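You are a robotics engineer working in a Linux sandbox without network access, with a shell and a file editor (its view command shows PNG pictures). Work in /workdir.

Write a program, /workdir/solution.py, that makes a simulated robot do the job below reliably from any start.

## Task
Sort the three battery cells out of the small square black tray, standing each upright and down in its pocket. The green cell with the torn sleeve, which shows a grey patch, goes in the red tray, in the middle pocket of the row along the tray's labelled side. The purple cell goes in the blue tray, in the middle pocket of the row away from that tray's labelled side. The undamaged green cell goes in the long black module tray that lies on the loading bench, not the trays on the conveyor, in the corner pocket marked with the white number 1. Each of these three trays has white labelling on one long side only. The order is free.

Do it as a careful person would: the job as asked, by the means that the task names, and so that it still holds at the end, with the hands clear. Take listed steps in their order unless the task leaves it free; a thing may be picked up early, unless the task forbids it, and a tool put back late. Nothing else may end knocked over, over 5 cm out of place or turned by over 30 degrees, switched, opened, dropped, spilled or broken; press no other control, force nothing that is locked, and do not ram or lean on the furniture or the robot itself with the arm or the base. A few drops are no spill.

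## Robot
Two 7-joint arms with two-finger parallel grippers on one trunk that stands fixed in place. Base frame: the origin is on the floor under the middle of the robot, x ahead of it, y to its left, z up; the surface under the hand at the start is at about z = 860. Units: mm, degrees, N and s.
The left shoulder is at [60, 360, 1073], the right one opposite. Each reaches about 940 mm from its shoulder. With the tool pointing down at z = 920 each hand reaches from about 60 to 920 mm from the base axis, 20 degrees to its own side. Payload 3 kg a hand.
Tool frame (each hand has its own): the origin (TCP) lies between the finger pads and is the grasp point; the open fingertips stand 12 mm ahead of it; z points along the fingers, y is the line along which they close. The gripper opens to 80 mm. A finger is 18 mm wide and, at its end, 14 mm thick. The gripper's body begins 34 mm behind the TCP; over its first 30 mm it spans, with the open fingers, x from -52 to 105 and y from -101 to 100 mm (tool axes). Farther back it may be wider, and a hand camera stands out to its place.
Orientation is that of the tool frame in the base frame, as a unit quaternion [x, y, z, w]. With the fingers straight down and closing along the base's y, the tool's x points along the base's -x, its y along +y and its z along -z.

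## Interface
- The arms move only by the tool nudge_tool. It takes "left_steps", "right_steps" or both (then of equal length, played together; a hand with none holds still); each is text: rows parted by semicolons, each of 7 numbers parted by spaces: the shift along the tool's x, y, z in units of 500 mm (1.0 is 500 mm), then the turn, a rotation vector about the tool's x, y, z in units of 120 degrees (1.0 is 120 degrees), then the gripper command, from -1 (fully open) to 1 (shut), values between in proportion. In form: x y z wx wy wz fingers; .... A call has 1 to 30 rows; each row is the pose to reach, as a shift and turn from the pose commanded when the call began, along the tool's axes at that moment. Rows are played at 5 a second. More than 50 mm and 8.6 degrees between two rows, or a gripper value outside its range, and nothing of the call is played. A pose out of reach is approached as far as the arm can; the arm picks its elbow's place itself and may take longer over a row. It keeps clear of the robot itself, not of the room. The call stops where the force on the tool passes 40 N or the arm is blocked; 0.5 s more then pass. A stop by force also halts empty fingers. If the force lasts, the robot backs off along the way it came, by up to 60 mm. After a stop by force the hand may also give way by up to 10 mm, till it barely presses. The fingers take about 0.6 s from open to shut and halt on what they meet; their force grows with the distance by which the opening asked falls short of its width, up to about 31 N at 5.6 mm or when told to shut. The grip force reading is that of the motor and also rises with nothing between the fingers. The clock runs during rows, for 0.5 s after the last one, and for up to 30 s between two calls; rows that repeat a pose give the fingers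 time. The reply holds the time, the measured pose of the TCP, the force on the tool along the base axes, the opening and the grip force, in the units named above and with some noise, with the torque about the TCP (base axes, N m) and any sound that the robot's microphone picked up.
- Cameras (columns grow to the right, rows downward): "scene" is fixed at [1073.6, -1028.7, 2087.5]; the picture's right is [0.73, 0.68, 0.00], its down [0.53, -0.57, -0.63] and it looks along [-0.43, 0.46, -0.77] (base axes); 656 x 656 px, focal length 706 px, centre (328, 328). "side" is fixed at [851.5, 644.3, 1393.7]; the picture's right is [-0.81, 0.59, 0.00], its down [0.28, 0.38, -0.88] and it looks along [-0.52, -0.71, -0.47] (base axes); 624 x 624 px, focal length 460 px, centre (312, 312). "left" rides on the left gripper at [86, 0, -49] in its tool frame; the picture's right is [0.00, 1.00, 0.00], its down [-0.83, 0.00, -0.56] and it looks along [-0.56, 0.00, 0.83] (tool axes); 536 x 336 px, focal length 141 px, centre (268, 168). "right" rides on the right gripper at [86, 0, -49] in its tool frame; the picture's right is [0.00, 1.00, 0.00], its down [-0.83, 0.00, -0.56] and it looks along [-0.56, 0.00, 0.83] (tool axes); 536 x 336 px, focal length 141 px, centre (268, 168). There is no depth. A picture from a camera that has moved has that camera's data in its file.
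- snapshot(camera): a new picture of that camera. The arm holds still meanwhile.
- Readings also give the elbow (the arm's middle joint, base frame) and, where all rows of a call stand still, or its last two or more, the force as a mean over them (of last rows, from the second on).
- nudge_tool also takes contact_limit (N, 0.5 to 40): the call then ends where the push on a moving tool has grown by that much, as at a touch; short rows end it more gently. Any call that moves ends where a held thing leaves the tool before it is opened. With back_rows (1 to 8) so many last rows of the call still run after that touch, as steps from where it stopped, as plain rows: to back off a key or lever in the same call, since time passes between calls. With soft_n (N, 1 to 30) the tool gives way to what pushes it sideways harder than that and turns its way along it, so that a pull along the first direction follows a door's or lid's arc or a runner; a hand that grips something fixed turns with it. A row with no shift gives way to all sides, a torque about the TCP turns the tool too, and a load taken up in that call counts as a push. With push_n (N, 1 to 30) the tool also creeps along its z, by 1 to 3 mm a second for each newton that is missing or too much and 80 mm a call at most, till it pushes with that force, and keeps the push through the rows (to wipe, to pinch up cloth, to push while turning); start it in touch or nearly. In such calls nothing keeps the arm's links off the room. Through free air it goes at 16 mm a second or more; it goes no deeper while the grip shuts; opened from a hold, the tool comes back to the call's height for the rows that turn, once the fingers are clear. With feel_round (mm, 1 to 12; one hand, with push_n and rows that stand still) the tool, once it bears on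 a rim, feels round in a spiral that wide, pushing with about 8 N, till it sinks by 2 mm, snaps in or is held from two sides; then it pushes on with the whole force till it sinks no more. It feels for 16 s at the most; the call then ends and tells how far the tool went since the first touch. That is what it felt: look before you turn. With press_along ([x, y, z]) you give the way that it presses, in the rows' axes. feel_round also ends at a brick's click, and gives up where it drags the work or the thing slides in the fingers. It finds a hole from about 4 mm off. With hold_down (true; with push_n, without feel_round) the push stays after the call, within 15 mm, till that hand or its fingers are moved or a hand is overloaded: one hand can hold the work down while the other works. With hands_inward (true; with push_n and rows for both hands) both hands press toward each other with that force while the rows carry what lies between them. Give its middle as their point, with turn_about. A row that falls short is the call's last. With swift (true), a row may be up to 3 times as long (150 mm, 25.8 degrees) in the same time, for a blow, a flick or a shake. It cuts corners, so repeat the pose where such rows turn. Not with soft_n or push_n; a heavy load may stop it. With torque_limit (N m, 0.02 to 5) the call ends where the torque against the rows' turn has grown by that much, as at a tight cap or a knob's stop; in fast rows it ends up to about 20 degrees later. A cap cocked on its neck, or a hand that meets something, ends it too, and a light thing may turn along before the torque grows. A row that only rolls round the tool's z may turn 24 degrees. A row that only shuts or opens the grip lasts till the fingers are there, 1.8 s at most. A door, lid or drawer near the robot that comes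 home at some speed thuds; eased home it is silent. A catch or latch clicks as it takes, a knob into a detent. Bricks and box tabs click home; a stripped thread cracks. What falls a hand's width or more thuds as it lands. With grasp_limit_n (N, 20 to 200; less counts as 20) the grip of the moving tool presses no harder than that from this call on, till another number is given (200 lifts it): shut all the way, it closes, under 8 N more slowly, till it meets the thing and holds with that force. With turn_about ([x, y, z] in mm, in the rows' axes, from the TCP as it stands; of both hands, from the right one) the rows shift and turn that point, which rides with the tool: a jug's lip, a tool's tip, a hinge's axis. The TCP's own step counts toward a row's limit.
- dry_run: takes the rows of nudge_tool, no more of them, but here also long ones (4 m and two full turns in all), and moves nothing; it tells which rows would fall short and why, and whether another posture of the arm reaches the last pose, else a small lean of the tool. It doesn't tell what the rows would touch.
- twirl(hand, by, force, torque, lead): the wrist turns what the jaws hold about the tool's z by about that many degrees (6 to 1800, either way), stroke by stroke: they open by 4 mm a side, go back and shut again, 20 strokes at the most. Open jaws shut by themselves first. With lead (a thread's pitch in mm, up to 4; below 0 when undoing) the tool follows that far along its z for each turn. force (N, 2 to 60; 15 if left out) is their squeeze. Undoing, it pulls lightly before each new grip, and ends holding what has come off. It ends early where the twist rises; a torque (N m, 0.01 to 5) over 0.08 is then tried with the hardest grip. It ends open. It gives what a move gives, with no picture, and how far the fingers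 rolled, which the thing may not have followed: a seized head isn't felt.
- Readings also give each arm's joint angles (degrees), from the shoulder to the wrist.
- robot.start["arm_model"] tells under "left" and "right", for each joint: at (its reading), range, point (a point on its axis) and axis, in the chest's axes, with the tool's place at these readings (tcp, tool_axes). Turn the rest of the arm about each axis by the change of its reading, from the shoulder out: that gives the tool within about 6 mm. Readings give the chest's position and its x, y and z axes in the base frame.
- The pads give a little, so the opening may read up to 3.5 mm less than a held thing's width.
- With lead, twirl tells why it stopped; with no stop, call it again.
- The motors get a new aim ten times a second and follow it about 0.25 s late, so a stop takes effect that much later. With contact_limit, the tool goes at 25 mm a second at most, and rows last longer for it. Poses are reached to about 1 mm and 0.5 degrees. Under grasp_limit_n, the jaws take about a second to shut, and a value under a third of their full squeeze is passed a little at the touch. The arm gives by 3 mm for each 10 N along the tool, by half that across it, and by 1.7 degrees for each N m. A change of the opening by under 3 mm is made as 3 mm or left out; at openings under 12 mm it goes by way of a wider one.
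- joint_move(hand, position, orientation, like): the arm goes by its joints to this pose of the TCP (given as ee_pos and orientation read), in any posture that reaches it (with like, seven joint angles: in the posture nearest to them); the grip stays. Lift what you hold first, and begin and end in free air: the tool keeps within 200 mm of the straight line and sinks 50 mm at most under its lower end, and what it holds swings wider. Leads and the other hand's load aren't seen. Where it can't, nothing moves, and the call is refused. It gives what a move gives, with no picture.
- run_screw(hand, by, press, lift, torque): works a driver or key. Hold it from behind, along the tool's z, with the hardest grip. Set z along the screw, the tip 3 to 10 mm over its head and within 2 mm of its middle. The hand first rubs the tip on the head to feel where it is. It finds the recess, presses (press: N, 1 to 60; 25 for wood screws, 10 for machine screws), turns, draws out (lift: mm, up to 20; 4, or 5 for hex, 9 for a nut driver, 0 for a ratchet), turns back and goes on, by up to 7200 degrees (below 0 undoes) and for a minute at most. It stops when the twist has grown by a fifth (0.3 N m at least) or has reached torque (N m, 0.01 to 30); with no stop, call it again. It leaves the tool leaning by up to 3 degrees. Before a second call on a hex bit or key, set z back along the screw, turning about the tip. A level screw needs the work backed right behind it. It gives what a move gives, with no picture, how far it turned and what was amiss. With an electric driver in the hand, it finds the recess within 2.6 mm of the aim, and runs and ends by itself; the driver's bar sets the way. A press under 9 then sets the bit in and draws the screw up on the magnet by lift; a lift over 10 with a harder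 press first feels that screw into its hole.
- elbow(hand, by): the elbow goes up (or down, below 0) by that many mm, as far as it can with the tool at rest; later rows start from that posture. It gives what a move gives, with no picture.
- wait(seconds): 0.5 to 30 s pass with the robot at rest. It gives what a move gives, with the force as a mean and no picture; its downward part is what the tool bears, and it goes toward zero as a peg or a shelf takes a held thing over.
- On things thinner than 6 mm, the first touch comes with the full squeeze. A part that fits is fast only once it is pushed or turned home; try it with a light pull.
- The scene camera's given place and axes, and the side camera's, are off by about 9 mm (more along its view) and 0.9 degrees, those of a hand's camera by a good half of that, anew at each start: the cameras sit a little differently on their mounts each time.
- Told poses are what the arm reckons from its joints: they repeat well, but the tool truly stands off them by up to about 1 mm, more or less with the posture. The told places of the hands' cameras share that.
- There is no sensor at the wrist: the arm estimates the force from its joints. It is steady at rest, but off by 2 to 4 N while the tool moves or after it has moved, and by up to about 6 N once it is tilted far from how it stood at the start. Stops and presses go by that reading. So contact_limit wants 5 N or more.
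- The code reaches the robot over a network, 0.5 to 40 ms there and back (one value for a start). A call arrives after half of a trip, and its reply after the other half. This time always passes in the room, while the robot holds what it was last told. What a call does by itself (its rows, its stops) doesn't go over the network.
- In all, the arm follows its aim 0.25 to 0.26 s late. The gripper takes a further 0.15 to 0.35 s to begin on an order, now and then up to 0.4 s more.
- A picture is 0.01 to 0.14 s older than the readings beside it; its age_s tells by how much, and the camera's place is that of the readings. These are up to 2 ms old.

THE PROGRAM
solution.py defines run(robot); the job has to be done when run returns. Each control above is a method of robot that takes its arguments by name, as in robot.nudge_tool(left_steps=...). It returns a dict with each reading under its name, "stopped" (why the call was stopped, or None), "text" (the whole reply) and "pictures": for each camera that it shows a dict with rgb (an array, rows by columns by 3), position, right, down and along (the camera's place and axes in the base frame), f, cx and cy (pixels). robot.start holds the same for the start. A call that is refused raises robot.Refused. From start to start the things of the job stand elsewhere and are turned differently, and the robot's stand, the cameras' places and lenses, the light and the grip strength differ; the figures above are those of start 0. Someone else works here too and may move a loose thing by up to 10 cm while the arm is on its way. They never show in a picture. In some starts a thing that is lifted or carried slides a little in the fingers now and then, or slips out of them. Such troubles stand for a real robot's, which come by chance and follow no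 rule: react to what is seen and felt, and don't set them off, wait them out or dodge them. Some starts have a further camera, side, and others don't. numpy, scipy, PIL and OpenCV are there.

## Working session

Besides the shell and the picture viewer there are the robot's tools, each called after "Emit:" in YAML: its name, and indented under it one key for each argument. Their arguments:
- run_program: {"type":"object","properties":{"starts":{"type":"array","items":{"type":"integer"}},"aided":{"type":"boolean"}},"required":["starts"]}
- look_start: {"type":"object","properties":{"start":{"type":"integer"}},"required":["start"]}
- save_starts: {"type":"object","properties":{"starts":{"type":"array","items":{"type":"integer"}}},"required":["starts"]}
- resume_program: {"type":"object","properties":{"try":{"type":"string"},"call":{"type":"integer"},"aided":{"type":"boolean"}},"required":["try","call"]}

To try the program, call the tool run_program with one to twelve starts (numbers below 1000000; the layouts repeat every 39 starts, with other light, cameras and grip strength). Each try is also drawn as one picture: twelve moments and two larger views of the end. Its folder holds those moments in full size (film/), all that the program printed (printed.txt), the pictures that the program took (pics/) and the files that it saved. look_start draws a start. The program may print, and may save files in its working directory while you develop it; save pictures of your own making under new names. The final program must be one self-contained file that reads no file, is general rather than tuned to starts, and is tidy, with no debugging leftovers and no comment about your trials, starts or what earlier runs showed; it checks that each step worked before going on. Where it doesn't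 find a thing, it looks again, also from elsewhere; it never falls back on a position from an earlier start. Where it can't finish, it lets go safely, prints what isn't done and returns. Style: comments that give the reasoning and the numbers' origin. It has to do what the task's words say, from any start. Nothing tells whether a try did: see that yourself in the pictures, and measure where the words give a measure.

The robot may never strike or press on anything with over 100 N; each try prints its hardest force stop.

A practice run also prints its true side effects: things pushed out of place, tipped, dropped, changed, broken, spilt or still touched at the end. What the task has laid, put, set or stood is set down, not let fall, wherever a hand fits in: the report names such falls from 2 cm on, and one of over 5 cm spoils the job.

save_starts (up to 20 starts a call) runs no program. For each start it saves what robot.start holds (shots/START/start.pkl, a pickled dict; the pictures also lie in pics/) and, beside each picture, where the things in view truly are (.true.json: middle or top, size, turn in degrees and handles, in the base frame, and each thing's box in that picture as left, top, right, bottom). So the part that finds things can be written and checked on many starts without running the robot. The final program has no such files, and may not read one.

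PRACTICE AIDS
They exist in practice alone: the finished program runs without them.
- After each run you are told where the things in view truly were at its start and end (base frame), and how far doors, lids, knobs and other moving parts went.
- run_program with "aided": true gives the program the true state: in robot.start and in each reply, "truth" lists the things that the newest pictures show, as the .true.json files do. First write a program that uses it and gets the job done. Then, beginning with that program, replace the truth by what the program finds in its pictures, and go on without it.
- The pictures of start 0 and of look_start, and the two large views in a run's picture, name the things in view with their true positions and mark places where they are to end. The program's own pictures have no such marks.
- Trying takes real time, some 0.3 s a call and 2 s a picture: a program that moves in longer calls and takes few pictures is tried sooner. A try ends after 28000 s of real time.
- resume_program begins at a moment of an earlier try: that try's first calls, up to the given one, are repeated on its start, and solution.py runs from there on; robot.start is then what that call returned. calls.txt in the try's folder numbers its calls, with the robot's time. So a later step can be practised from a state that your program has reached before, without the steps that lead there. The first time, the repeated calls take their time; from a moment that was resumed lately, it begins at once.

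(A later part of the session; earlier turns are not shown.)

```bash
        places = view.on_plane(middles[1:], BENCH + 25)
        areas = stats[1:, cv2.CC_STAT_AREA] * ((places - view.origin) @ view.axes[:, 2] / view.focal) ** 2
        places = places[(areas > 200) & (view.steepness(places) > 0.4)]     # a cell's end alone has 260 mm2
        return sorted(places, key=lambda place: np.linalg.norm(place - job.cell.centre))

    def measure_cell(self, views, job):
        """Fit the job's cell to the views; tell whether it was there and still."""
        sightings = [self.sightings(view, job) for view in views]
        if not all(sightings):
            return False
        hulls = [sleeve_hull(view, job.cell.colour, view.outline(cube(places[0], 45)), self.other_cells(view, job))
                 for view, places in zip(views, sightings)]
        place = sightings[-1][0]
        cell, miss = None, np.inf
        if all(hull is not None for hull in hulls):
            surface = self.surface(np.mean([places[0] for places in sightings], axis=0), 3)
            cell, miss = fit_resting_cell(views, hulls, job.cell.colour, place, surface)
            note("cell fit", job.name, cell.centre, cell.axis, round(miss, 2))  #DEV
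        job.resting = miss < 1.0 and BENCH - 5 < cell.rims()[:, 2].min() < BENCH + 60
        job.cell = self.settled(cell) if job.resting else replace(job.cell, centre=place)
        return job.resting

    def pocket_of(self, cell):
        """The tray and pocket that a cell stands in, right down; or two Nones."""
        for tray in self.trays:
            gaps = np.linalg.norm(tray.pockets - tray.local(cell.centre), axis=1)
            # On the rim it would stand at least 13 mm higher.
            if gaps.min() < 5 and abs(cell.axis[2]) > 0.98 and abs(cell.centre[2] - CELL_LENGTH / 2 - tray.floor) < 6:
                return tray, tray.pockets[gaps.argmin()]
        return None, None

    def settled(self, cell):
        """A fitted cell, head up for now; if it stands, what it stands on tells its pose best."""
        tray, pocket = self.pocket_of(cell)
        if tray:
            return Cell(cell.colour, tray.place(pocket, tray.floor + CELL_LENGTH / 2))
        if abs(cell.axis[2]) > 0.99 and abs(cell.centre[2] - CELL_LENGTH / 2 - BENCH) < 5:
            return Cell(cell.colour, at_height(cell.centre, BENCH + CELL_LENGTH / 2))
        return replace(cell, axis=cell.axis if cell.axis[2] >= 0 else -cell.axis)

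    def free_spots(self):
        """Places on the bare bench, each with the room round it."""
        bare = ndimage.binary_closing(self.bare, iterations=2) & (self.surface(self.places) == BENCH)
        room = self.STEP * ndimage.distance_transform_edt(bare)[::3, ::3]
        return self.places[::3, ::3][room > 20], room[room > 20]

E
cat > src/g_job.py <<'E'

# ----------------------------------------------------------------- the job

GRIP_HEIGHT = 44.0      # over the foot: in the deepest pocket, 22 mm, the fingertips stay 10 mm clear
CLEARANCE = 15.0        # of a carried cell over the trays
SIDE_OPENING = 44.0     # leaves 13 mm on each side of a cell
CARRY_SPEED = 60.0      # mm/s, gentle with a damaged cell
OVERVIEW = BENCH + 320  # from here one picture takes in an arm's half of the bench
LEAN = 21.0             # pitched further with the camera down, the gripper's body meets the bench
SIDEWAYS = 74.0         # the same for a pitch with the camera up, holding a standing cell by its top


def upright_pitch(held):
    """The tool's pitch at which a cell, given in the tool's frame, is upright."""
    return np.degrees(np.arctan2(held.axis[0], -held.axis[2]))


def holding(held, centre, yaw, pitch):
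    """The pose of the tool that has the held cell's centre at a place."""
    return Pose(centre - Pose(np.zeros(3), yaw, pitch).place(held.centre), yaw, pitch)


def resting_pitches(held):
    """The pitches at which a held cell can be put down, each with the cell's tilt then, the least tilt first."""
    if abs(held.axis[1]) > 0.7:     # held by its ends, it stays level
        return [(0.0, 90)]
    pitches = [(wrapped(upright_pitch(held) + tilt), abs(tilt)) for tilt in (0, 90, -90, 180)]
    return [(pitch, tilt) for pitch, tilt in pitches if -LEAN <= pitch <= (LEAN if tilt == 90 else SIDEWAYS)]


class Sorter:
    """Looks, plans and moves, with one arm at a time."""

    def __init__(self, robot):
        self.robot = robot
        self.arms = [Arm(robot, side) for side in ("left", "right")]
        self.scene = Scene()

    # Getting about

    def clash(self, poses, opening, held=None, spared=None):
        shape = np.concatenate([BODY, *finger_boxes(opening), *([held.rims()] if held else [])])
        return self.scene.clash(np.concatenate([pose.place(shape) for pose in poses]), spared)

    def route(self, arm, goal):
        """Up, across and down to the goal, by the lowest and straightest way that is clear."""
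        level = max(arm.pose.position[2], goal.position[2])
        across = at_height(turned([0, 1], heading(goal.position - arm.pose.position)), 0.0)
        best = (np.inf, None)
        for rise in (0, 8, 16, 30, 55, 90, 140):
            for aside in (0, 50, -50, 100, -100):
                if rise + abs(aside) / 15 > best[0]:
                    return best[1]
                first, last = (replace(pose, position=at_height(pose.position, level + rise)) for pose in (arm.pose, goal))
                # The arm reaches few places with the tool on its side, so it travels with it near upright.
                start, end = (replace(pose, pitch=min(pose.pitch, LEAN)) for pose in (first, last))
                line = arm.steps([start, end], 10, 8)
                middle = line[len(line) // 2]
                stops = [first, start, replace(middle, position=middle.position + aside * across), end, last]
                cost = rise + abs(aside) / 15 + self.clash([pose.raised(3 - CLEARANCE) for pose in arm.steps(stops, 12, 8)],
                                                           arm.width, arm.held)
                if cost < best[0]:
                    best = (cost, [*stops, goal])
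        return best[1]

    def go(self, arm, goal):
        for other in self.arms:
            if other is not arm:
                self.park(other)
        arm.move(*self.route(arm, goal), speed=CARRY_SPEED if arm.held else 200.0)

    def park(self, arm, ahead=340.0, aside=60.0):
        """Take a hand high up before its own shoulder, out of the other's way."""
        goal = Pose(at_height(arm.shoulder + [ahead, np.sign(arm.shoulder[1]) * aside, 0], OVERVIEW), 0.0)
        if np.linalg.norm(arm.pose.position - goal.position) > 10:
            arm.move(arm.pose.raised(max(BENCH + 230 - arm.pose.position[2], 0)), goal)

    @staticmethod
    def choose(options, wanted):
        """Of options (cost, arm, pose, ...), the cheapest that touches nothing known and that the arm reaches."""
        for cost, arm, pose, *rest in sorted(options, key=lambda option: option[0])[:40]:
            note("option", wanted, round(cost, 1), arm.side, pose.position, round(arm.twist(pose)), round(pose.pitch))  #DEV
            if cost < 1000 and arm.reaches(pose):
                return arm, pose, *rest
        raise Trouble(f"there is no room or reach to {wanted}")

    def nearest_arm(self, *places):
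        return min(self.arms, key=lambda arm: arm.distance(np.array(places)).max())

    # Looking

    def look(self, arms, poses):
        """A picture from the best of some poses, each given with its cost."""
        arm, pose = self.choose([(cost + arm.strain(pose) + self.clash([pose.raised(-CLEARANCE)], arm.width, arm.held),
                                  arm, pose) for arm in arms for cost, pose in poses], "look")
        self.go(arm, pose)
        view = arm.look()
        self.scene.clear_space(view)
        return view

    def look_down(self, arm, place, twists):
        """Pictures of a place from above, with the camera swung round it."""
        bearing = arm.bearing(place)
        twists = sorted(twists, reverse=bool(arm.twist(arm.pose) > 0))
        return [self.look([arm], [((back + rise) / 4, Pose(at_height(place[:2] - turned([back, 0], bearing), BENCH + rise),
                                                           bearing + twist))
                                  for back in (0, 40, 80, 130) for rise in (145, 185, 230)]) for twist in twists]

    def look_from(self, point, side, distance):
        """A picture of a point from about the given side and distance, some 45 degrees from above."""
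        poses = []
        for aside, skew, rise in lattice([0, 25, -25], [0, 45, -45, 90, -90], [1.0, 1.3, 1.7]).reshape(-1, 3):
            camera = point + distance * at_height(turned([1, 0], side + aside), rise)
            yaw = side + aside + 180 + skew
            poses.append((abs(aside) / 3 + abs(skew) / 10 + 40 * rise, Pose(Pose(camera, yaw).place(-CAMERA), yaw)))
        return self.look([self.nearest_arm(point)], poses)

    def overviews(self):
        """Pictures of the bench from high up, two at a time, from ever other places."""
        for ahead, aside in ((340, 60), (480, -160), (480, 330), (220, -100)):
            views = []
            for arm in self.arms:
                self.park(arm, ahead, aside)
                views.append(arm.look())
            yield views

    def survey(self):
        """Find the trays, and on them how each camera really sits on its hand."""
        views = [arm.view(self.robot.start) for arm in self.arms]
        for more in self.overviews():
            views += more
            missing = self.scene.find_trays(views)
            if not missing:
                break
        else:
            raise Trouble("not found: " + ", ".join(missing))
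        for view in views:
            self.scene.clear_space(view)
        for arm in self.arms:
            # The long tray's far end would mislead a camera that is not yet measured.
            for tray in sorted(self.scene.trays[1:], key=lambda tray: arm.distance(tray.centre)):
                views = self.look_down(arm, tray.centre, (-75, 0, 75))
                if self.scene.locate(views, tray, calibrate=True):
                    arm.mount = views[0].mount
                    break
            else:
                raise Trouble(f"the {arm.side} camera could not be measured")

    def locate(self, arm, tray, spot=(0, 0)):
        """Measure a tray from above a spot on it; gives the pictures."""
        for twists in ((-45, 45), (0, 90), (-90, 0)):
            views = self.look_down(arm, tray.place(spot, tray.top), twists)
            if self.scene.locate(views, tray):
                return views
        raise Trouble(f"the {tray.name} is not where it was")

    def identify_cells(self):
        """Find the three cells, and look round the green ones till one shows its grey patch."""
        square = self.scene.square
        arm, views = self.nearest_arm(square.centre), []
        for spot in ((0, 0), (40, 40), (-40, -40)):
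            views = self.locate(arm, square, spot)
            greens, purples = (standing_cells(views, square, colour) for colour in ("green", "purple"))
            if (len(greens), len(purples)) == (2, 1):
                break
        else:
            raise Trouble("the square tray does not show two green cells and a purple one")
        torn, purple, sound = self.scene.jobs
        (torn.cell, sound.cell), purple.cell = greens, purples[0]
        for _ in range(8):
            shares = np.array([bare_sectors(views, cell) for cell in greens])
            bare = np.sum(shares > 0.4, axis=1)
            note("bare", bare, shares)  #DEV
            if bare.max() >= bare.min() + 5:        # the patch spans up to 18 sectors, a glint one or two
                torn.cell, sound.cell = greens[bare.argmax()], greens[bare.argmin()]
                return
            promise = ndimage.uniform_filter1d(np.isnan(shares) + 3.0 * (shares > 0.4), 9, axis=1, mode="wrap")
            which, sector = np.unravel_index(promise.argmax(), promise.shape)
            views.append(self.look_from(greens[which].centre, heading(CIRCLE[sector]), 130))
        raise Trouble("neither green cell shows a grey patch")

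    def find_labelled_side(self, tray):
        """Look at the long sides and turn the tray's frame so that +x is the labelled one."""
        arm = self.nearest_arm(tray.centre)
        near = np.sign(tray.local(arm.shoulder)[0]) or 1
        votes = 0
        for side, distance in ((near, 130), (-near, 130), (near, 170), (-near, 170)):
            band, _ = long_side(tray, side)
            view = self.look_from(band.mean(axis=(0, 1)), tray.yaw + 90 - 90 * side, distance)
            sighted = sight_tray(view, tray, self.scene.others(tray))
            votes += sum(one * label_vote(view, sighted, one) for one in (1, -1))
            if votes:
                tray.yaw += 0 if votes > 0 else 180
                return
        raise Trouble(f"the labelling of the {tray.name} cannot be made out")

    def inspect(self, job):
        """Measure the cell from close by, following it if it is off its last place; tell whether it is there."""
        for twists in ((-45, 45), (-45, 45), (-90, 10), (-10, 90), (-45, 45)):
            place = job.cell.centre
            views = self.look_down(self.nearest_arm(place) if job.tumbled else self.owner(job), place, twists)
            for tray in self.scene.trays:
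                if tray.covers(place, 40):
                    self.scene.locate(views, tray)
            if self.scene.measure_cell(views, job) and np.linalg.norm((job.cell.centre - place)[:2]) < 50:
                return True
            if not any(self.scene.sightings(view, job) for view in views):
                break
        return False

    def find(self, job):
        """Find the cell wherever it has got to, and which way round it is."""
        if not (self.inspect(job) or self.search(job)):
            raise Lost("it is nowhere to be seen on the bench")
        if job.tumbled:
            cell, arm = job.cell, self.nearest_arm(job.cell.centre)
            if cell.tilt > 80 and cell.axis @ (arm.shoulder - cell.centre) < 0:
                cell.axis = -cell.axis      # of a lying cell, the nearer end is easier to look at
            side = heading(cell.axis) if cell.tilt > 15 else arm.bearing(cell.centre) + 180
            if ring_contrast(self.look_from(cell.head, side, 85), cell) > 0.08:
                cell.axis = -cell.axis

    def search(self, job):
        last = job.cell
        for views in self.overviews():
            job.cell = last
            for place in [place for view in views for place in self.scene.sightings(view, job)[:2]]:
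                job.cell = replace(last, centre=place)
                if self.nearest_arm(place).distance(place) < 900 and self.inspect(job):
                    return True
        return False

    # Handling

    def owner(self, job):
        return self.nearest_arm(job.tray.place(job.pocket, BENCH))

    def grasps(self, arm, cell):
        """Poses and openings for taking a cell by its sides or, if it lies, by its ends."""
        standing = abs(cell.axis[2]) > 0.995
        for yaw in arm.bearing(cell.centre) + np.arange(-180, 180, 15) if standing else heading(cell.axis) + np.array([0, 180]):
            for pitch in range(-20, 71, 10):
                ahead = Pose(cell.centre, yaw, pitch).axes[:, 2]
                slant = ahead @ cell.axis
                if abs(slant) > 0.8:
                    shift = -np.sign(slant) * (GRIP_HEIGHT - CELL_LENGTH / 2)
                    yield Pose(cell.centre + shift * cell.axis, yaw, pitch), SIDE_OPENING
                    continue
                # Across the cell, the pads take it 7 mm short of their middle; so the tips clear what it lies on.
                for shift in (22, 0, -22):
                    yield Pose(cell.centre + shift * cell.axis - 7 * unit(ahead - slant * cell.axis), yaw, pitch), SIDE_OPENING
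        if abs(cell.axis[2]) < 0.15:
            for yaw, aside in lattice(heading(cell.axis) + np.array([-90, 90]), [0, 4, -4]).reshape(-1, 2):
                yield Pose(cell.centre + at_height(turned([aside, 0], yaw), 6.0), yaw), FULLY_OPEN

    def ready_to_seat(self, job, arm, held):
        return arm is self.owner(job) and abs(held.axis[1]) < 0.7 and abs(upright_pitch(held)) <= LEAN

    def pick(self, job):
        """Take the cell with the grasp that leaves the fewest regrasps to do; gives the arm."""
        cell, options = job.cell, []
        for arm in self.arms:
            for pose, opening in self.grasps(arm, cell):
                held = pose.to_tool(cell)
                ends = [tilt for pitch, tilt in resting_pitches(held) if self.clears_bench(held, pitch, opening)]
                if ends:
                    cost = abs(upright_pitch(held)) if self.ready_to_seat(job, arm, held) else 200 + 2 * ends[0]
                    cost += 100 * (opening == FULLY_OPEN) + 50 * (arm is not self.owner(job))
                    options.append((cost + arm.strain(pose) + self.clash([pose], opening, spared=job), arm, pose, opening))
        arm, pose, opening = self.choose(options, "grasp the cell")
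        self.go(arm, pose.raised(cell.rims()[:, 2].max() + 32 - pose.position[2]))
        view = arm.look()
        hull = sleeve_hull(view, cell.colour, view.outline(cell.rims()), self.scene.other_cells(view, job))
        note("confirm", hull is not None and np.median(np.abs(hull_misses(view, hull, cell, self.scene.surface(cell.centre)))))  #DEV
        if hull is None or np.median(np.abs(hull_misses(view, hull, cell, self.scene.surface(cell.centre)))) > 4:
            raise Trouble("the cell has moved")
        arm.grip(opening)
        if arm.touch(pose.raised(6), 25) or arm.touch(pose) and arm.pose.position[2] > pose.position[2] + 3:
            raise Trouble("the hand has met something on its way to the cell")
        arm.grip(0)
        # The pads give, so the opening reads up to 3.5 mm less than the width.
        if abs(arm.width + 1.5 - (CELL_LENGTH if opening == FULLY_OPEN else 2 * CELL_RADIUS)) > 3:
            raise Trouble("the fingers have not closed on the cell")
        arm.held, job.resting = arm.pose.to_tool(cell), False
        arm.held.centre[1] = 0
        if opening != FULLY_OPEN:       # the pads have squared it up
            arm.held.axis = unit(arm.held.axis * [1, 0, 1])
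        arm.move(arm.pose.raised(self.scene.surface(cell.rims(), 5).max() + CLEARANCE - cell.rims()[:, 2].min()),
                 speed=CARRY_SPEED)
        self.check_hold(arm, arm.look())
        return arm

    @staticmethod
    def clears_bench(held, pitch, opening):
        """Whether, at this pitch, the held cell comes down on the bench before the hand does."""
        pose = Pose(np.zeros(3), 0.0, pitch)
        return pose.place(held.rims())[:, 2].min() < pose.place(np.concatenate([BODY, *finger_boxes(opening)]))[:, 2].min()

    def check_hold(self, arm, view):
        """See whether the cell has slid in the fingers. Under 2 mm, the picture is less sure than the grasp."""
        expected = arm.pose.to_base(arm.held)
        cell = fit_held_cell(view, expected, arm.pose.position, self.scene.surface(expected.foot))
        if cell is not None:
            note("hold", arm.held.foot, arm.pose.to_tool(cell).foot, round(upright_pitch(arm.pose.to_tool(cell)), 1))  #DEV
            if np.linalg.norm((cell.foot - expected.foot) @ arm.axes[:, ::2]) > 2:
                arm.held = arm.pose.to_tool(cell)
        return cell

    def hover(self, job, arm, leeway):
        """Bring the cell upright over its pocket and measure both in one picture."""
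        tray = job.tray
        for _ in range(4):
            def over_pocket(yaw, z):
                return holding(arm.held, tray.place(job.pocket, z + CELL_LENGTH / 2), yaw, upright_pitch(arm.held))

            poses = [over_pocket(yaw, tray.floor) for yaw in arm.pose.yaw + np.arange(-180, 180, 15)]
            _, pose = self.choose([(arm.strain(pose) + abs(wrapped(pose.yaw - arm.pose.yaw)) / 8
                                    + self.clash([pose], SIDE_OPENING), arm, pose) for pose in poses], "set the cell in")
            self.go(arm, over_pocket(pose.yaw, tray.top + CLEARANCE))
            view = arm.look()
            cell = self.check_hold(arm, view)
            if not self.scene.refine(view, tray, leeway):
                self.locate(arm, tray, job.pocket)
                continue
            aim = over_pocket(pose.yaw, tray.top + 4)
            if np.linalg.norm((aim.position - arm.pose.position)[:2]) < 4:
                if cell is not None:
                    # Sideways the cell shows the camera's own error, which the pocket shares.
                    aim.position -= arm.axes[:, 1] * (arm.pose.to_tool(cell).foot[1] - arm.held.foot[1])
                return aim
        raise Trouble("the cell could not be lined up with its pocket")

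    def seat(self, job, arm):
        """Lower the cell into its pocket, and let go only once it is seen to be down."""
        tray = job.tray
        for leeway in (4, 8, 8, 8):     # feeling for the pocket may drag the tray a little
            aim = self.hover(job, arm, leeway)
            arm.move(aim, speed=CARRY_SPEED)
            arm.touch(aim.raised(tray.floor - tray.top - 4 - 3))
            note("touch", arm.pose.to_base(arm.held).foot[2] - tray.floor)  #DEV
            if arm.pose.to_base(arm.held).foot[2] > tray.floor + 4:
                arm.feel_for_pocket()
            self.check_hold(arm, arm.look())
            if arm.pose.to_base(arm.held).foot[2] < tray.floor + 4:
                self.release(job, arm)
                job.tumbled = False
                return
            arm.move(arm.pose.raised(CLEARANCE), speed=CARRY_SPEED)
        raise Trouble("the cell does not go into its pocket")

    def set_down(self, job, arm):
        """Put the cell on the bare bench, as near upright as the grasp allows, where it is easy to take again."""
        held = arm.held
        spots, rooms = self.scene.free_spots()
        here = arm.pose.to_base(held).centre
        for pitch, tilt in [*resting_pitches(held), (arm.pose.pitch, None)]:
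            height = BENCH - Pose(np.zeros(3), 0.0, pitch).place(held.rims() - held.centre)[:, 2].min()
            costs = np.linalg.norm(spots - here[:2], axis=1) / 15 - np.minimum(rooms, 100) / 2 + 50
            costs += np.maximum(np.abs(arm.distance(spots) - 455) - 45, 0) + np.maximum(self.owner(job).distance(spots) - 700, 0)
            options = []
            for index in np.argsort(costs)[:60]:
                for twist in range(-90, 91, 15):
                    pose = holding(held, at_height(spots[index], height), arm.bearing(spots[index]) + twist, pitch)
                    options.append((costs[index] + arm.strain(pose) + self.clash([pose.raised(2)], arm.width + 26), arm, pose))
            try:
                _, pose = self.choose(options, "put the cell down")
            except Trouble:
                continue
            self.go(arm, pose.raised(CLEARANCE))
            arm.touch(pose.raised(-1), 7)
            self.release(job, arm)
            return
        raise Trouble("there is no place to put the cell down")

    def release(self, job, arm):
        """Open the fingers and draw them straight up, clear of the cell."""
        if arm.held:
            job.cell, job.resting, arm.held = arm.pose.to_base(arm.held), True, None
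        arm.grip(min(max(arm.width + 14, SIDE_OPENING), FULLY_OPEN))
        arm.move(arm.pose.raised(max(BENCH + 130 - arm.pose.position[2], 10)), speed=100)
        arm.grip(FULLY_OPEN)

    def free_hands(self, job):
        """After trouble, put down what is held and get the hands clear."""
        for arm in self.arms:
            if arm.held:
                with suppress(Trouble):
                    self.set_down(job, arm)
            if arm.held:
                with suppress(Trouble):
                    arm.touch(arm.pose.raised(BENCH - arm.pose.position[2]))
            if arm.opening < FULLY_OPEN:
                if not job.resting:
                    job.cell, job.tumbled = replace(job.cell, centre=arm.pose.position), True
                with suppress(Trouble):
                    self.release(job, arm)

    def sort(self, job):
        """Look, act and look again, till the cell is seen upright and down in its pocket."""
        self.find_labelled_side(job.tray)
        for _ in range(12):     # a cell that has fallen on its head takes four rounds
            try:
                self.find(job)
                tray, pocket = self.scene.pocket_of(job.cell)
                job.done = tray is job.tray and np.allclose(pocket, job.pocket) and job.cell.tilt < 90
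                if job.done:
                    return
                arm = self.pick(job)
                if self.ready_to_seat(job, arm, arm.held):
                    self.seat(job, arm)
                else:
                    self.set_down(job, arm)
            except Lost:
                raise
            except Trouble as trouble:
                print(f"{job.name}: {trouble}; looking again")
                self.free_hands(job)
        raise Trouble("too many tries")


def run(robot):
    sorter = Sorter(robot)
    try:
        sorter.survey()
        sorter.identify_cells()
    except Trouble as trouble:
        print(f"No cell is sorted: {trouble}")
        return
    for job in sorter.scene.jobs:
        try:
            sorter.sort(job)
            print(f"The {job.name} stands in its pocket of the {job.tray.name}.")
        except Trouble as trouble:
            print(f"Not done: the {job.name}: {trouble}")
    for arm in sorter.arms:
        with suppress(Trouble):
            sorter.park(arm)
E
python3 - <<'E'
p='/workdir/src/a_head.py'; s=open(p).read()
s=s.replace("from dataclasses","from contextlib import suppress\nfrom dataclasses")
s=s.replace('''def unit(''','''class Lost(Trouble):
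    """A cell is gone, so that trying again is of no use."""


def unit(''')
open(p,'w').write(s)
p='/workdir/src/b_view.py'; s=open(p).read()
s=s.replace('''        self.origin = self.told_origin''','''        self.mount = np.array(mount)
        self.origin = self.told_origin''')
open(p,'w').write(s)
p='/workdir/src/e_arm.py'; s=open(p).read()
s=s.replace("FULLY_OPEN = 80.0\n","FULLY_OPEN = 80.0\nCAMERA = np.array([86.0, 0.0, -49.0])       # in the tool's frame\n")
s=s.replace('''    def steps(self, route, shift, turn):
        """Poses from here along the route, with the wrist turning the way that its range allows."""
        stops = [np.r_[pose.position, self.bearing(pose.position) + self.twist(pose), pose.pitch]
                 for pose in (self.pose, *route)]
        poses = []
''','''    def strain(self, pose):
        """A cost for poses near the arm's limits, which spares dry runs of hopeless ones.

        By the arm's model, the wrist, 210 mm behind the TCP, gets about 800 mm
        from the shoulder; 90 mm less with the tool on its side.
        """
        twist = self.twist(pose)
        lying = max(np.sin(np.radians(pose.pitch)), 0)
        stretch = self.distance(pose.place(np.array([0.0, 0.0, -210.0]))) + 90 * lying - 790
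        overturn = max(self.twist_range[0] + 15 - twist, twist - self.twist_range[1] + 15, 0)
        return abs(twist) * (0.1 + 0.3 * lying) + 3 * max(stretch, 0) + 10 * overturn

    def steps(self, route, shift, turn):
        """Poses along a route, with the wrist turning the way that its range allows."""
        stops = [np.r_[pose.position, self.bearing(pose.position) + self.twist(pose), pose.pitch] for pose in route]
        poses = [route[0]]
''')
s=s.replace('''    def reaches(self, route):
        return "every row is in reach" in self.robot.dry_run(**self.rows(self.steps(route, 150, 40)[-30:]))["text"]
''','''    def reaches(self, goal):
        above = goal.raised(30)
        poses = self.steps([self.pose, replace(above, pitch=min(goal.pitch, 20)), above, goal], 150, 40)[1:]
        return "every row is in reach" in self.robot.dry_run(**self.rows(poses))["text"]
''')
s=s.replace("poses = self.steps(route, speed / 5, 8.0)       #","poses = self.steps([self.pose, *route], speed / 5, 8.0)[1:]     #")
open(p,'w').write(s)
E
cat > dev/harness.py <<'E'


# ---- DEV HARNESS
import pickle as _pickle, traceback as _tb, time as _time, builtins as _b
np.set_printoptions(precision=2, suppress=True, linewidth=250)
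_F = open('dbg.txt', 'w')
def note(*a): _b.print('   ', *a, file=_F, flush=True)
def print(*a): _b.print(*a); _b.print('PRINT', *a, file=_F, flush=True)
class _Rec:
    def __init__(s, robot):
        s._r = robot; s.start = robot.start; s.Refused = robot.Refused; s.log = [('start', {}, dict(robot.start))]; s.T = {}; s.n = 0; s.np = 0
        s._upd(robot.start)
    def _upd(s, r):
        for t in r.get('truth', []):
            o = s.T.get(t['name']); s.T[t['name']] = t
            if 'pocket' in t['name']:
                if not o or o['top'] != t['top']: note('TRUE', t['name'], t['top'])
            elif 'cell' in t['name'] or 'tray' in t['name']:
                if not o or any(o.get(k) != t.get(k) for k in ('centre', 'tilt')): note('TRUE', t['name'], t.get('centre'), t.get('yaw'), t.get('tilt'))
    def __getattr__(s, name):
        def call(**kw):
            r = getattr(s._r, name)(**kw); s.log.append((name, kw, dict(r))); s.n += 1
            sd = 'left' if 'left_steps' in kw else 'right' if 'right_steps' in kw else None
            if name == 'snapshot': s.np += 1; _b.print(s.n, 'SNAP', s.np, kw['camera'], file=_F)
            elif name == 'dry_run':
                if 'every row' not in r['text']: _b.print(s.n, 'dry', r['text'][:160].replace('\n', ' '), file=_F)
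            elif sd:
                _b.print(s.n, sd[0].upper(), kw[sd + '_steps'].count(';') + 1, 't', r['clock'], r[sd + '_ee_pos'], 'F', r[sd + '_force'], 'w', r[sd + '_grip_width'], r[sd + '_grip_force'], [k for k in kw if 'steps' not in k] or '', r['stopped'] or '', file=_F, flush=True)
            s._upd(r)
            return r
        return call
_run = run
def run(robot):
    rec = _Rec(robot); t0 = _time.process_time()
    try:
        _run(rec)
    except Exception:
        print(_tb.format_exc()[-900:])
    note('cpu', _time.process_time() - t0)
    _pickle.dump(rec.log, open('log.pkl', 'wb'))
E
cat > dev/build.py <<'E'
import sys, glob
src=''.join(open(f).read() for f in sorted(glob.glob('/workdir/src/*.py')))
if sys.argv[1]=='final':
    src=''.join(l for l in src.splitlines(True) if '#DEV' not in l)
else:
    src+=open('/workdir/dev/harness.py').read()
    for x in sys.argv[2:]: src+=open(f'/workdir/dev/{x}.py').read()
compile(src,'s','exec')
open('/workdir/solution.py','w').write(src); print(len(src.splitlines()),'lines')
E
sed -i "s/^np.set_printoptions/S.note=print\nnp.set_printoptions/" dev/off.py
python3 dev/build.py dev; python3 -m pyflakes solution.py 2>&1 | head
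```

```text
1308 lines
python3.13: No module named pyflakes
```

Emit:
run_program:
  starts: [2,6]
  aided: true

```text
start 2: the program ran to its end; ended at 68 s after 64 calls; force stops 0; side effects: none; picture: runs/009_start2/film.png
truly, at the start (base frame, mm): torn battery cell middle [417.0, 162.0, 898.0], turned -179.0 degrees; reject tray middle front pocket top [452.0, 306.0, 864.0], turned -121.0 degrees; purple battery cell middle [561.0, 161.0, 898.0], turned 178.0 degrees; sample tray middle back pocket top [747.0, 231.0, 864.0], turned -147.0 degrees; green battery cell middle [406.0, 38.0, 898.0], turned 180.0 degrees; module tray front left corner pocket top [455.0, -183.0, 866.0], turned 174.0 degrees; reject tray middle [461.0, 322.0, 873.0], turned -121.0 degrees; spare tray middle [483.0, 100.0, 870.0], turned 180.0 degrees; kitchen scale middle [845.0, -190.0, 869.0], turned -90.0 degrees; sample tray middle [732.0, 221.0, 873.0], turned -147.0 degrees; module tray middle [496.0, -423.0, 870.0], turned 174.0 degrees
truly, at the end (base frame, mm): torn battery cell middle [417.0, 162.0, 898.0], turned -179.0 degrees; reject tray middle front pocket top [452.0, 306.0, 864.0], turned -121.0 degrees; purple battery cell middle [561.0, 161.0, 898.0], turned 178.0 degrees; sample tray middle back pocket top [747.0, 231.0, 864.0], turned -147.0 degrees; green battery cell middle [406.0, 38.0, 898.0], turned 180.0 degrees; module tray front left corner pocket top [455.0, -183.0, 866.0], turned 174.0 degrees; spare tray middle [483.0, 100.0, 870.0], turned 180.0 degrees; reject tray middle [461.0, 322.0, 873.0], turned -121.0 degrees; module tray middle [496.0, -423.0, 870.0], turned 174.0 degrees; sample tray middle [732.0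, 221.0, 873.0], turned -147.0 degrees
truly, parts that move: tester contact lid turns from 0 (shut) to 100 (open) degrees: 100 at the start, 100 to 100 on the way, 100 at the end; tester power switch turns from 0 (shut) to 90 (open) degrees: 0 at the start, 0 to 0 on the way, 0 at the end
No cell is sorted: the square tray does not show two green cells and a purple one

start 6: the program ran to its end; ended at 245 s after 214 calls; force stops 0; side effects: none; picture: runs/009_start6/film.png
truly, at the start (base frame, mm): torn battery cell middle [321.0, 62.0, 898.0], turned -179.0 degrees; reject tray middle front pocket top [289.0, 230.0, 864.0], turned 180.0 degrees; purple battery cell middle [465.0, 61.0, 898.0], turned 178.0 degrees; sample tray middle back pocket top [391.0, 209.0, 864.0], turned 0.0 degrees; green battery cell middle [310.0, -62.0, 898.0], turned 180.0 degrees; module tray front left corner pocket top [418.0, -240.0, 866.0], turned 164.0 degrees; sample tray middle [409.0, 209.0, 873.0], turned 0.0 degrees; tester contact lid middle [817.0, 405.0, 1004.0], turned to 100.0 degrees (shut 0.0, open 100.0); reject tray middle [307.0, 230.0, 873.0], turned 180.0 degrees; spare tray middle [387.0, 0.0, 870.0], turned 180.0 degrees; tester power switch middle [724.0, 501.0, 912.0], turned to 0.0 degrees (shut 0.0, open 90.0)
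truly, at the end (base frame, mm): torn battery cell middle [288.0, 229.0, 896.0], turned -180.0 degrees; reject tray middle front pocket top [288.0, 228.0, 864.0], turned 180.0 degrees; purple battery cell middle [390.0, 209.0, 896.0], turned -126.0 degrees; sample tray middle back pocket top [391.0, 209.0, 864.0], turned 0.0 degrees; green battery cell middle [418.0, -240.0, 898.0], turned 120.0 degrees; module tray front left corner pocket top [418.0, -240.0, 866.0], turned 164.0 degrees; module tray middle [417.0, -484.0, 870.0], turned 164.0 degrees; sample tray middle [409.0, 209.0, 873.0], turned 0.0 degrees; reject tray middle [306.0, 228.0, 873.0], turned 180.0 degrees; tester power switch middle [724.0, 501.0, 912.0], turned to 0.0 degrees (shut 0.0, open 90.0)
truly, parts that move: tester contact lid turns from 0 (shut) to 100 (open) degrees: 100 at the start, 100 to 100 on the way, 100 at the end; tester power switch turns from 0 (shut) to 90 (open) degrees: 0 at the start, 0 to 0 on the way, 0 at the end; scan button slides from 0 (shut) to 4 (open) mm: -0 at the start, -0 to -0 on the way, -0 at the end; kitchen scale tare button slides from 0 (shut) to 2 (open) mm: -0 at the start, -0 to -0 on the way, -0 at the end
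The torn green cell stands in its pocket of the red tray.
The purple cell stands in its pocket of the blue tray.
The undamaged green cell stands in its pocket of the module tray.
```

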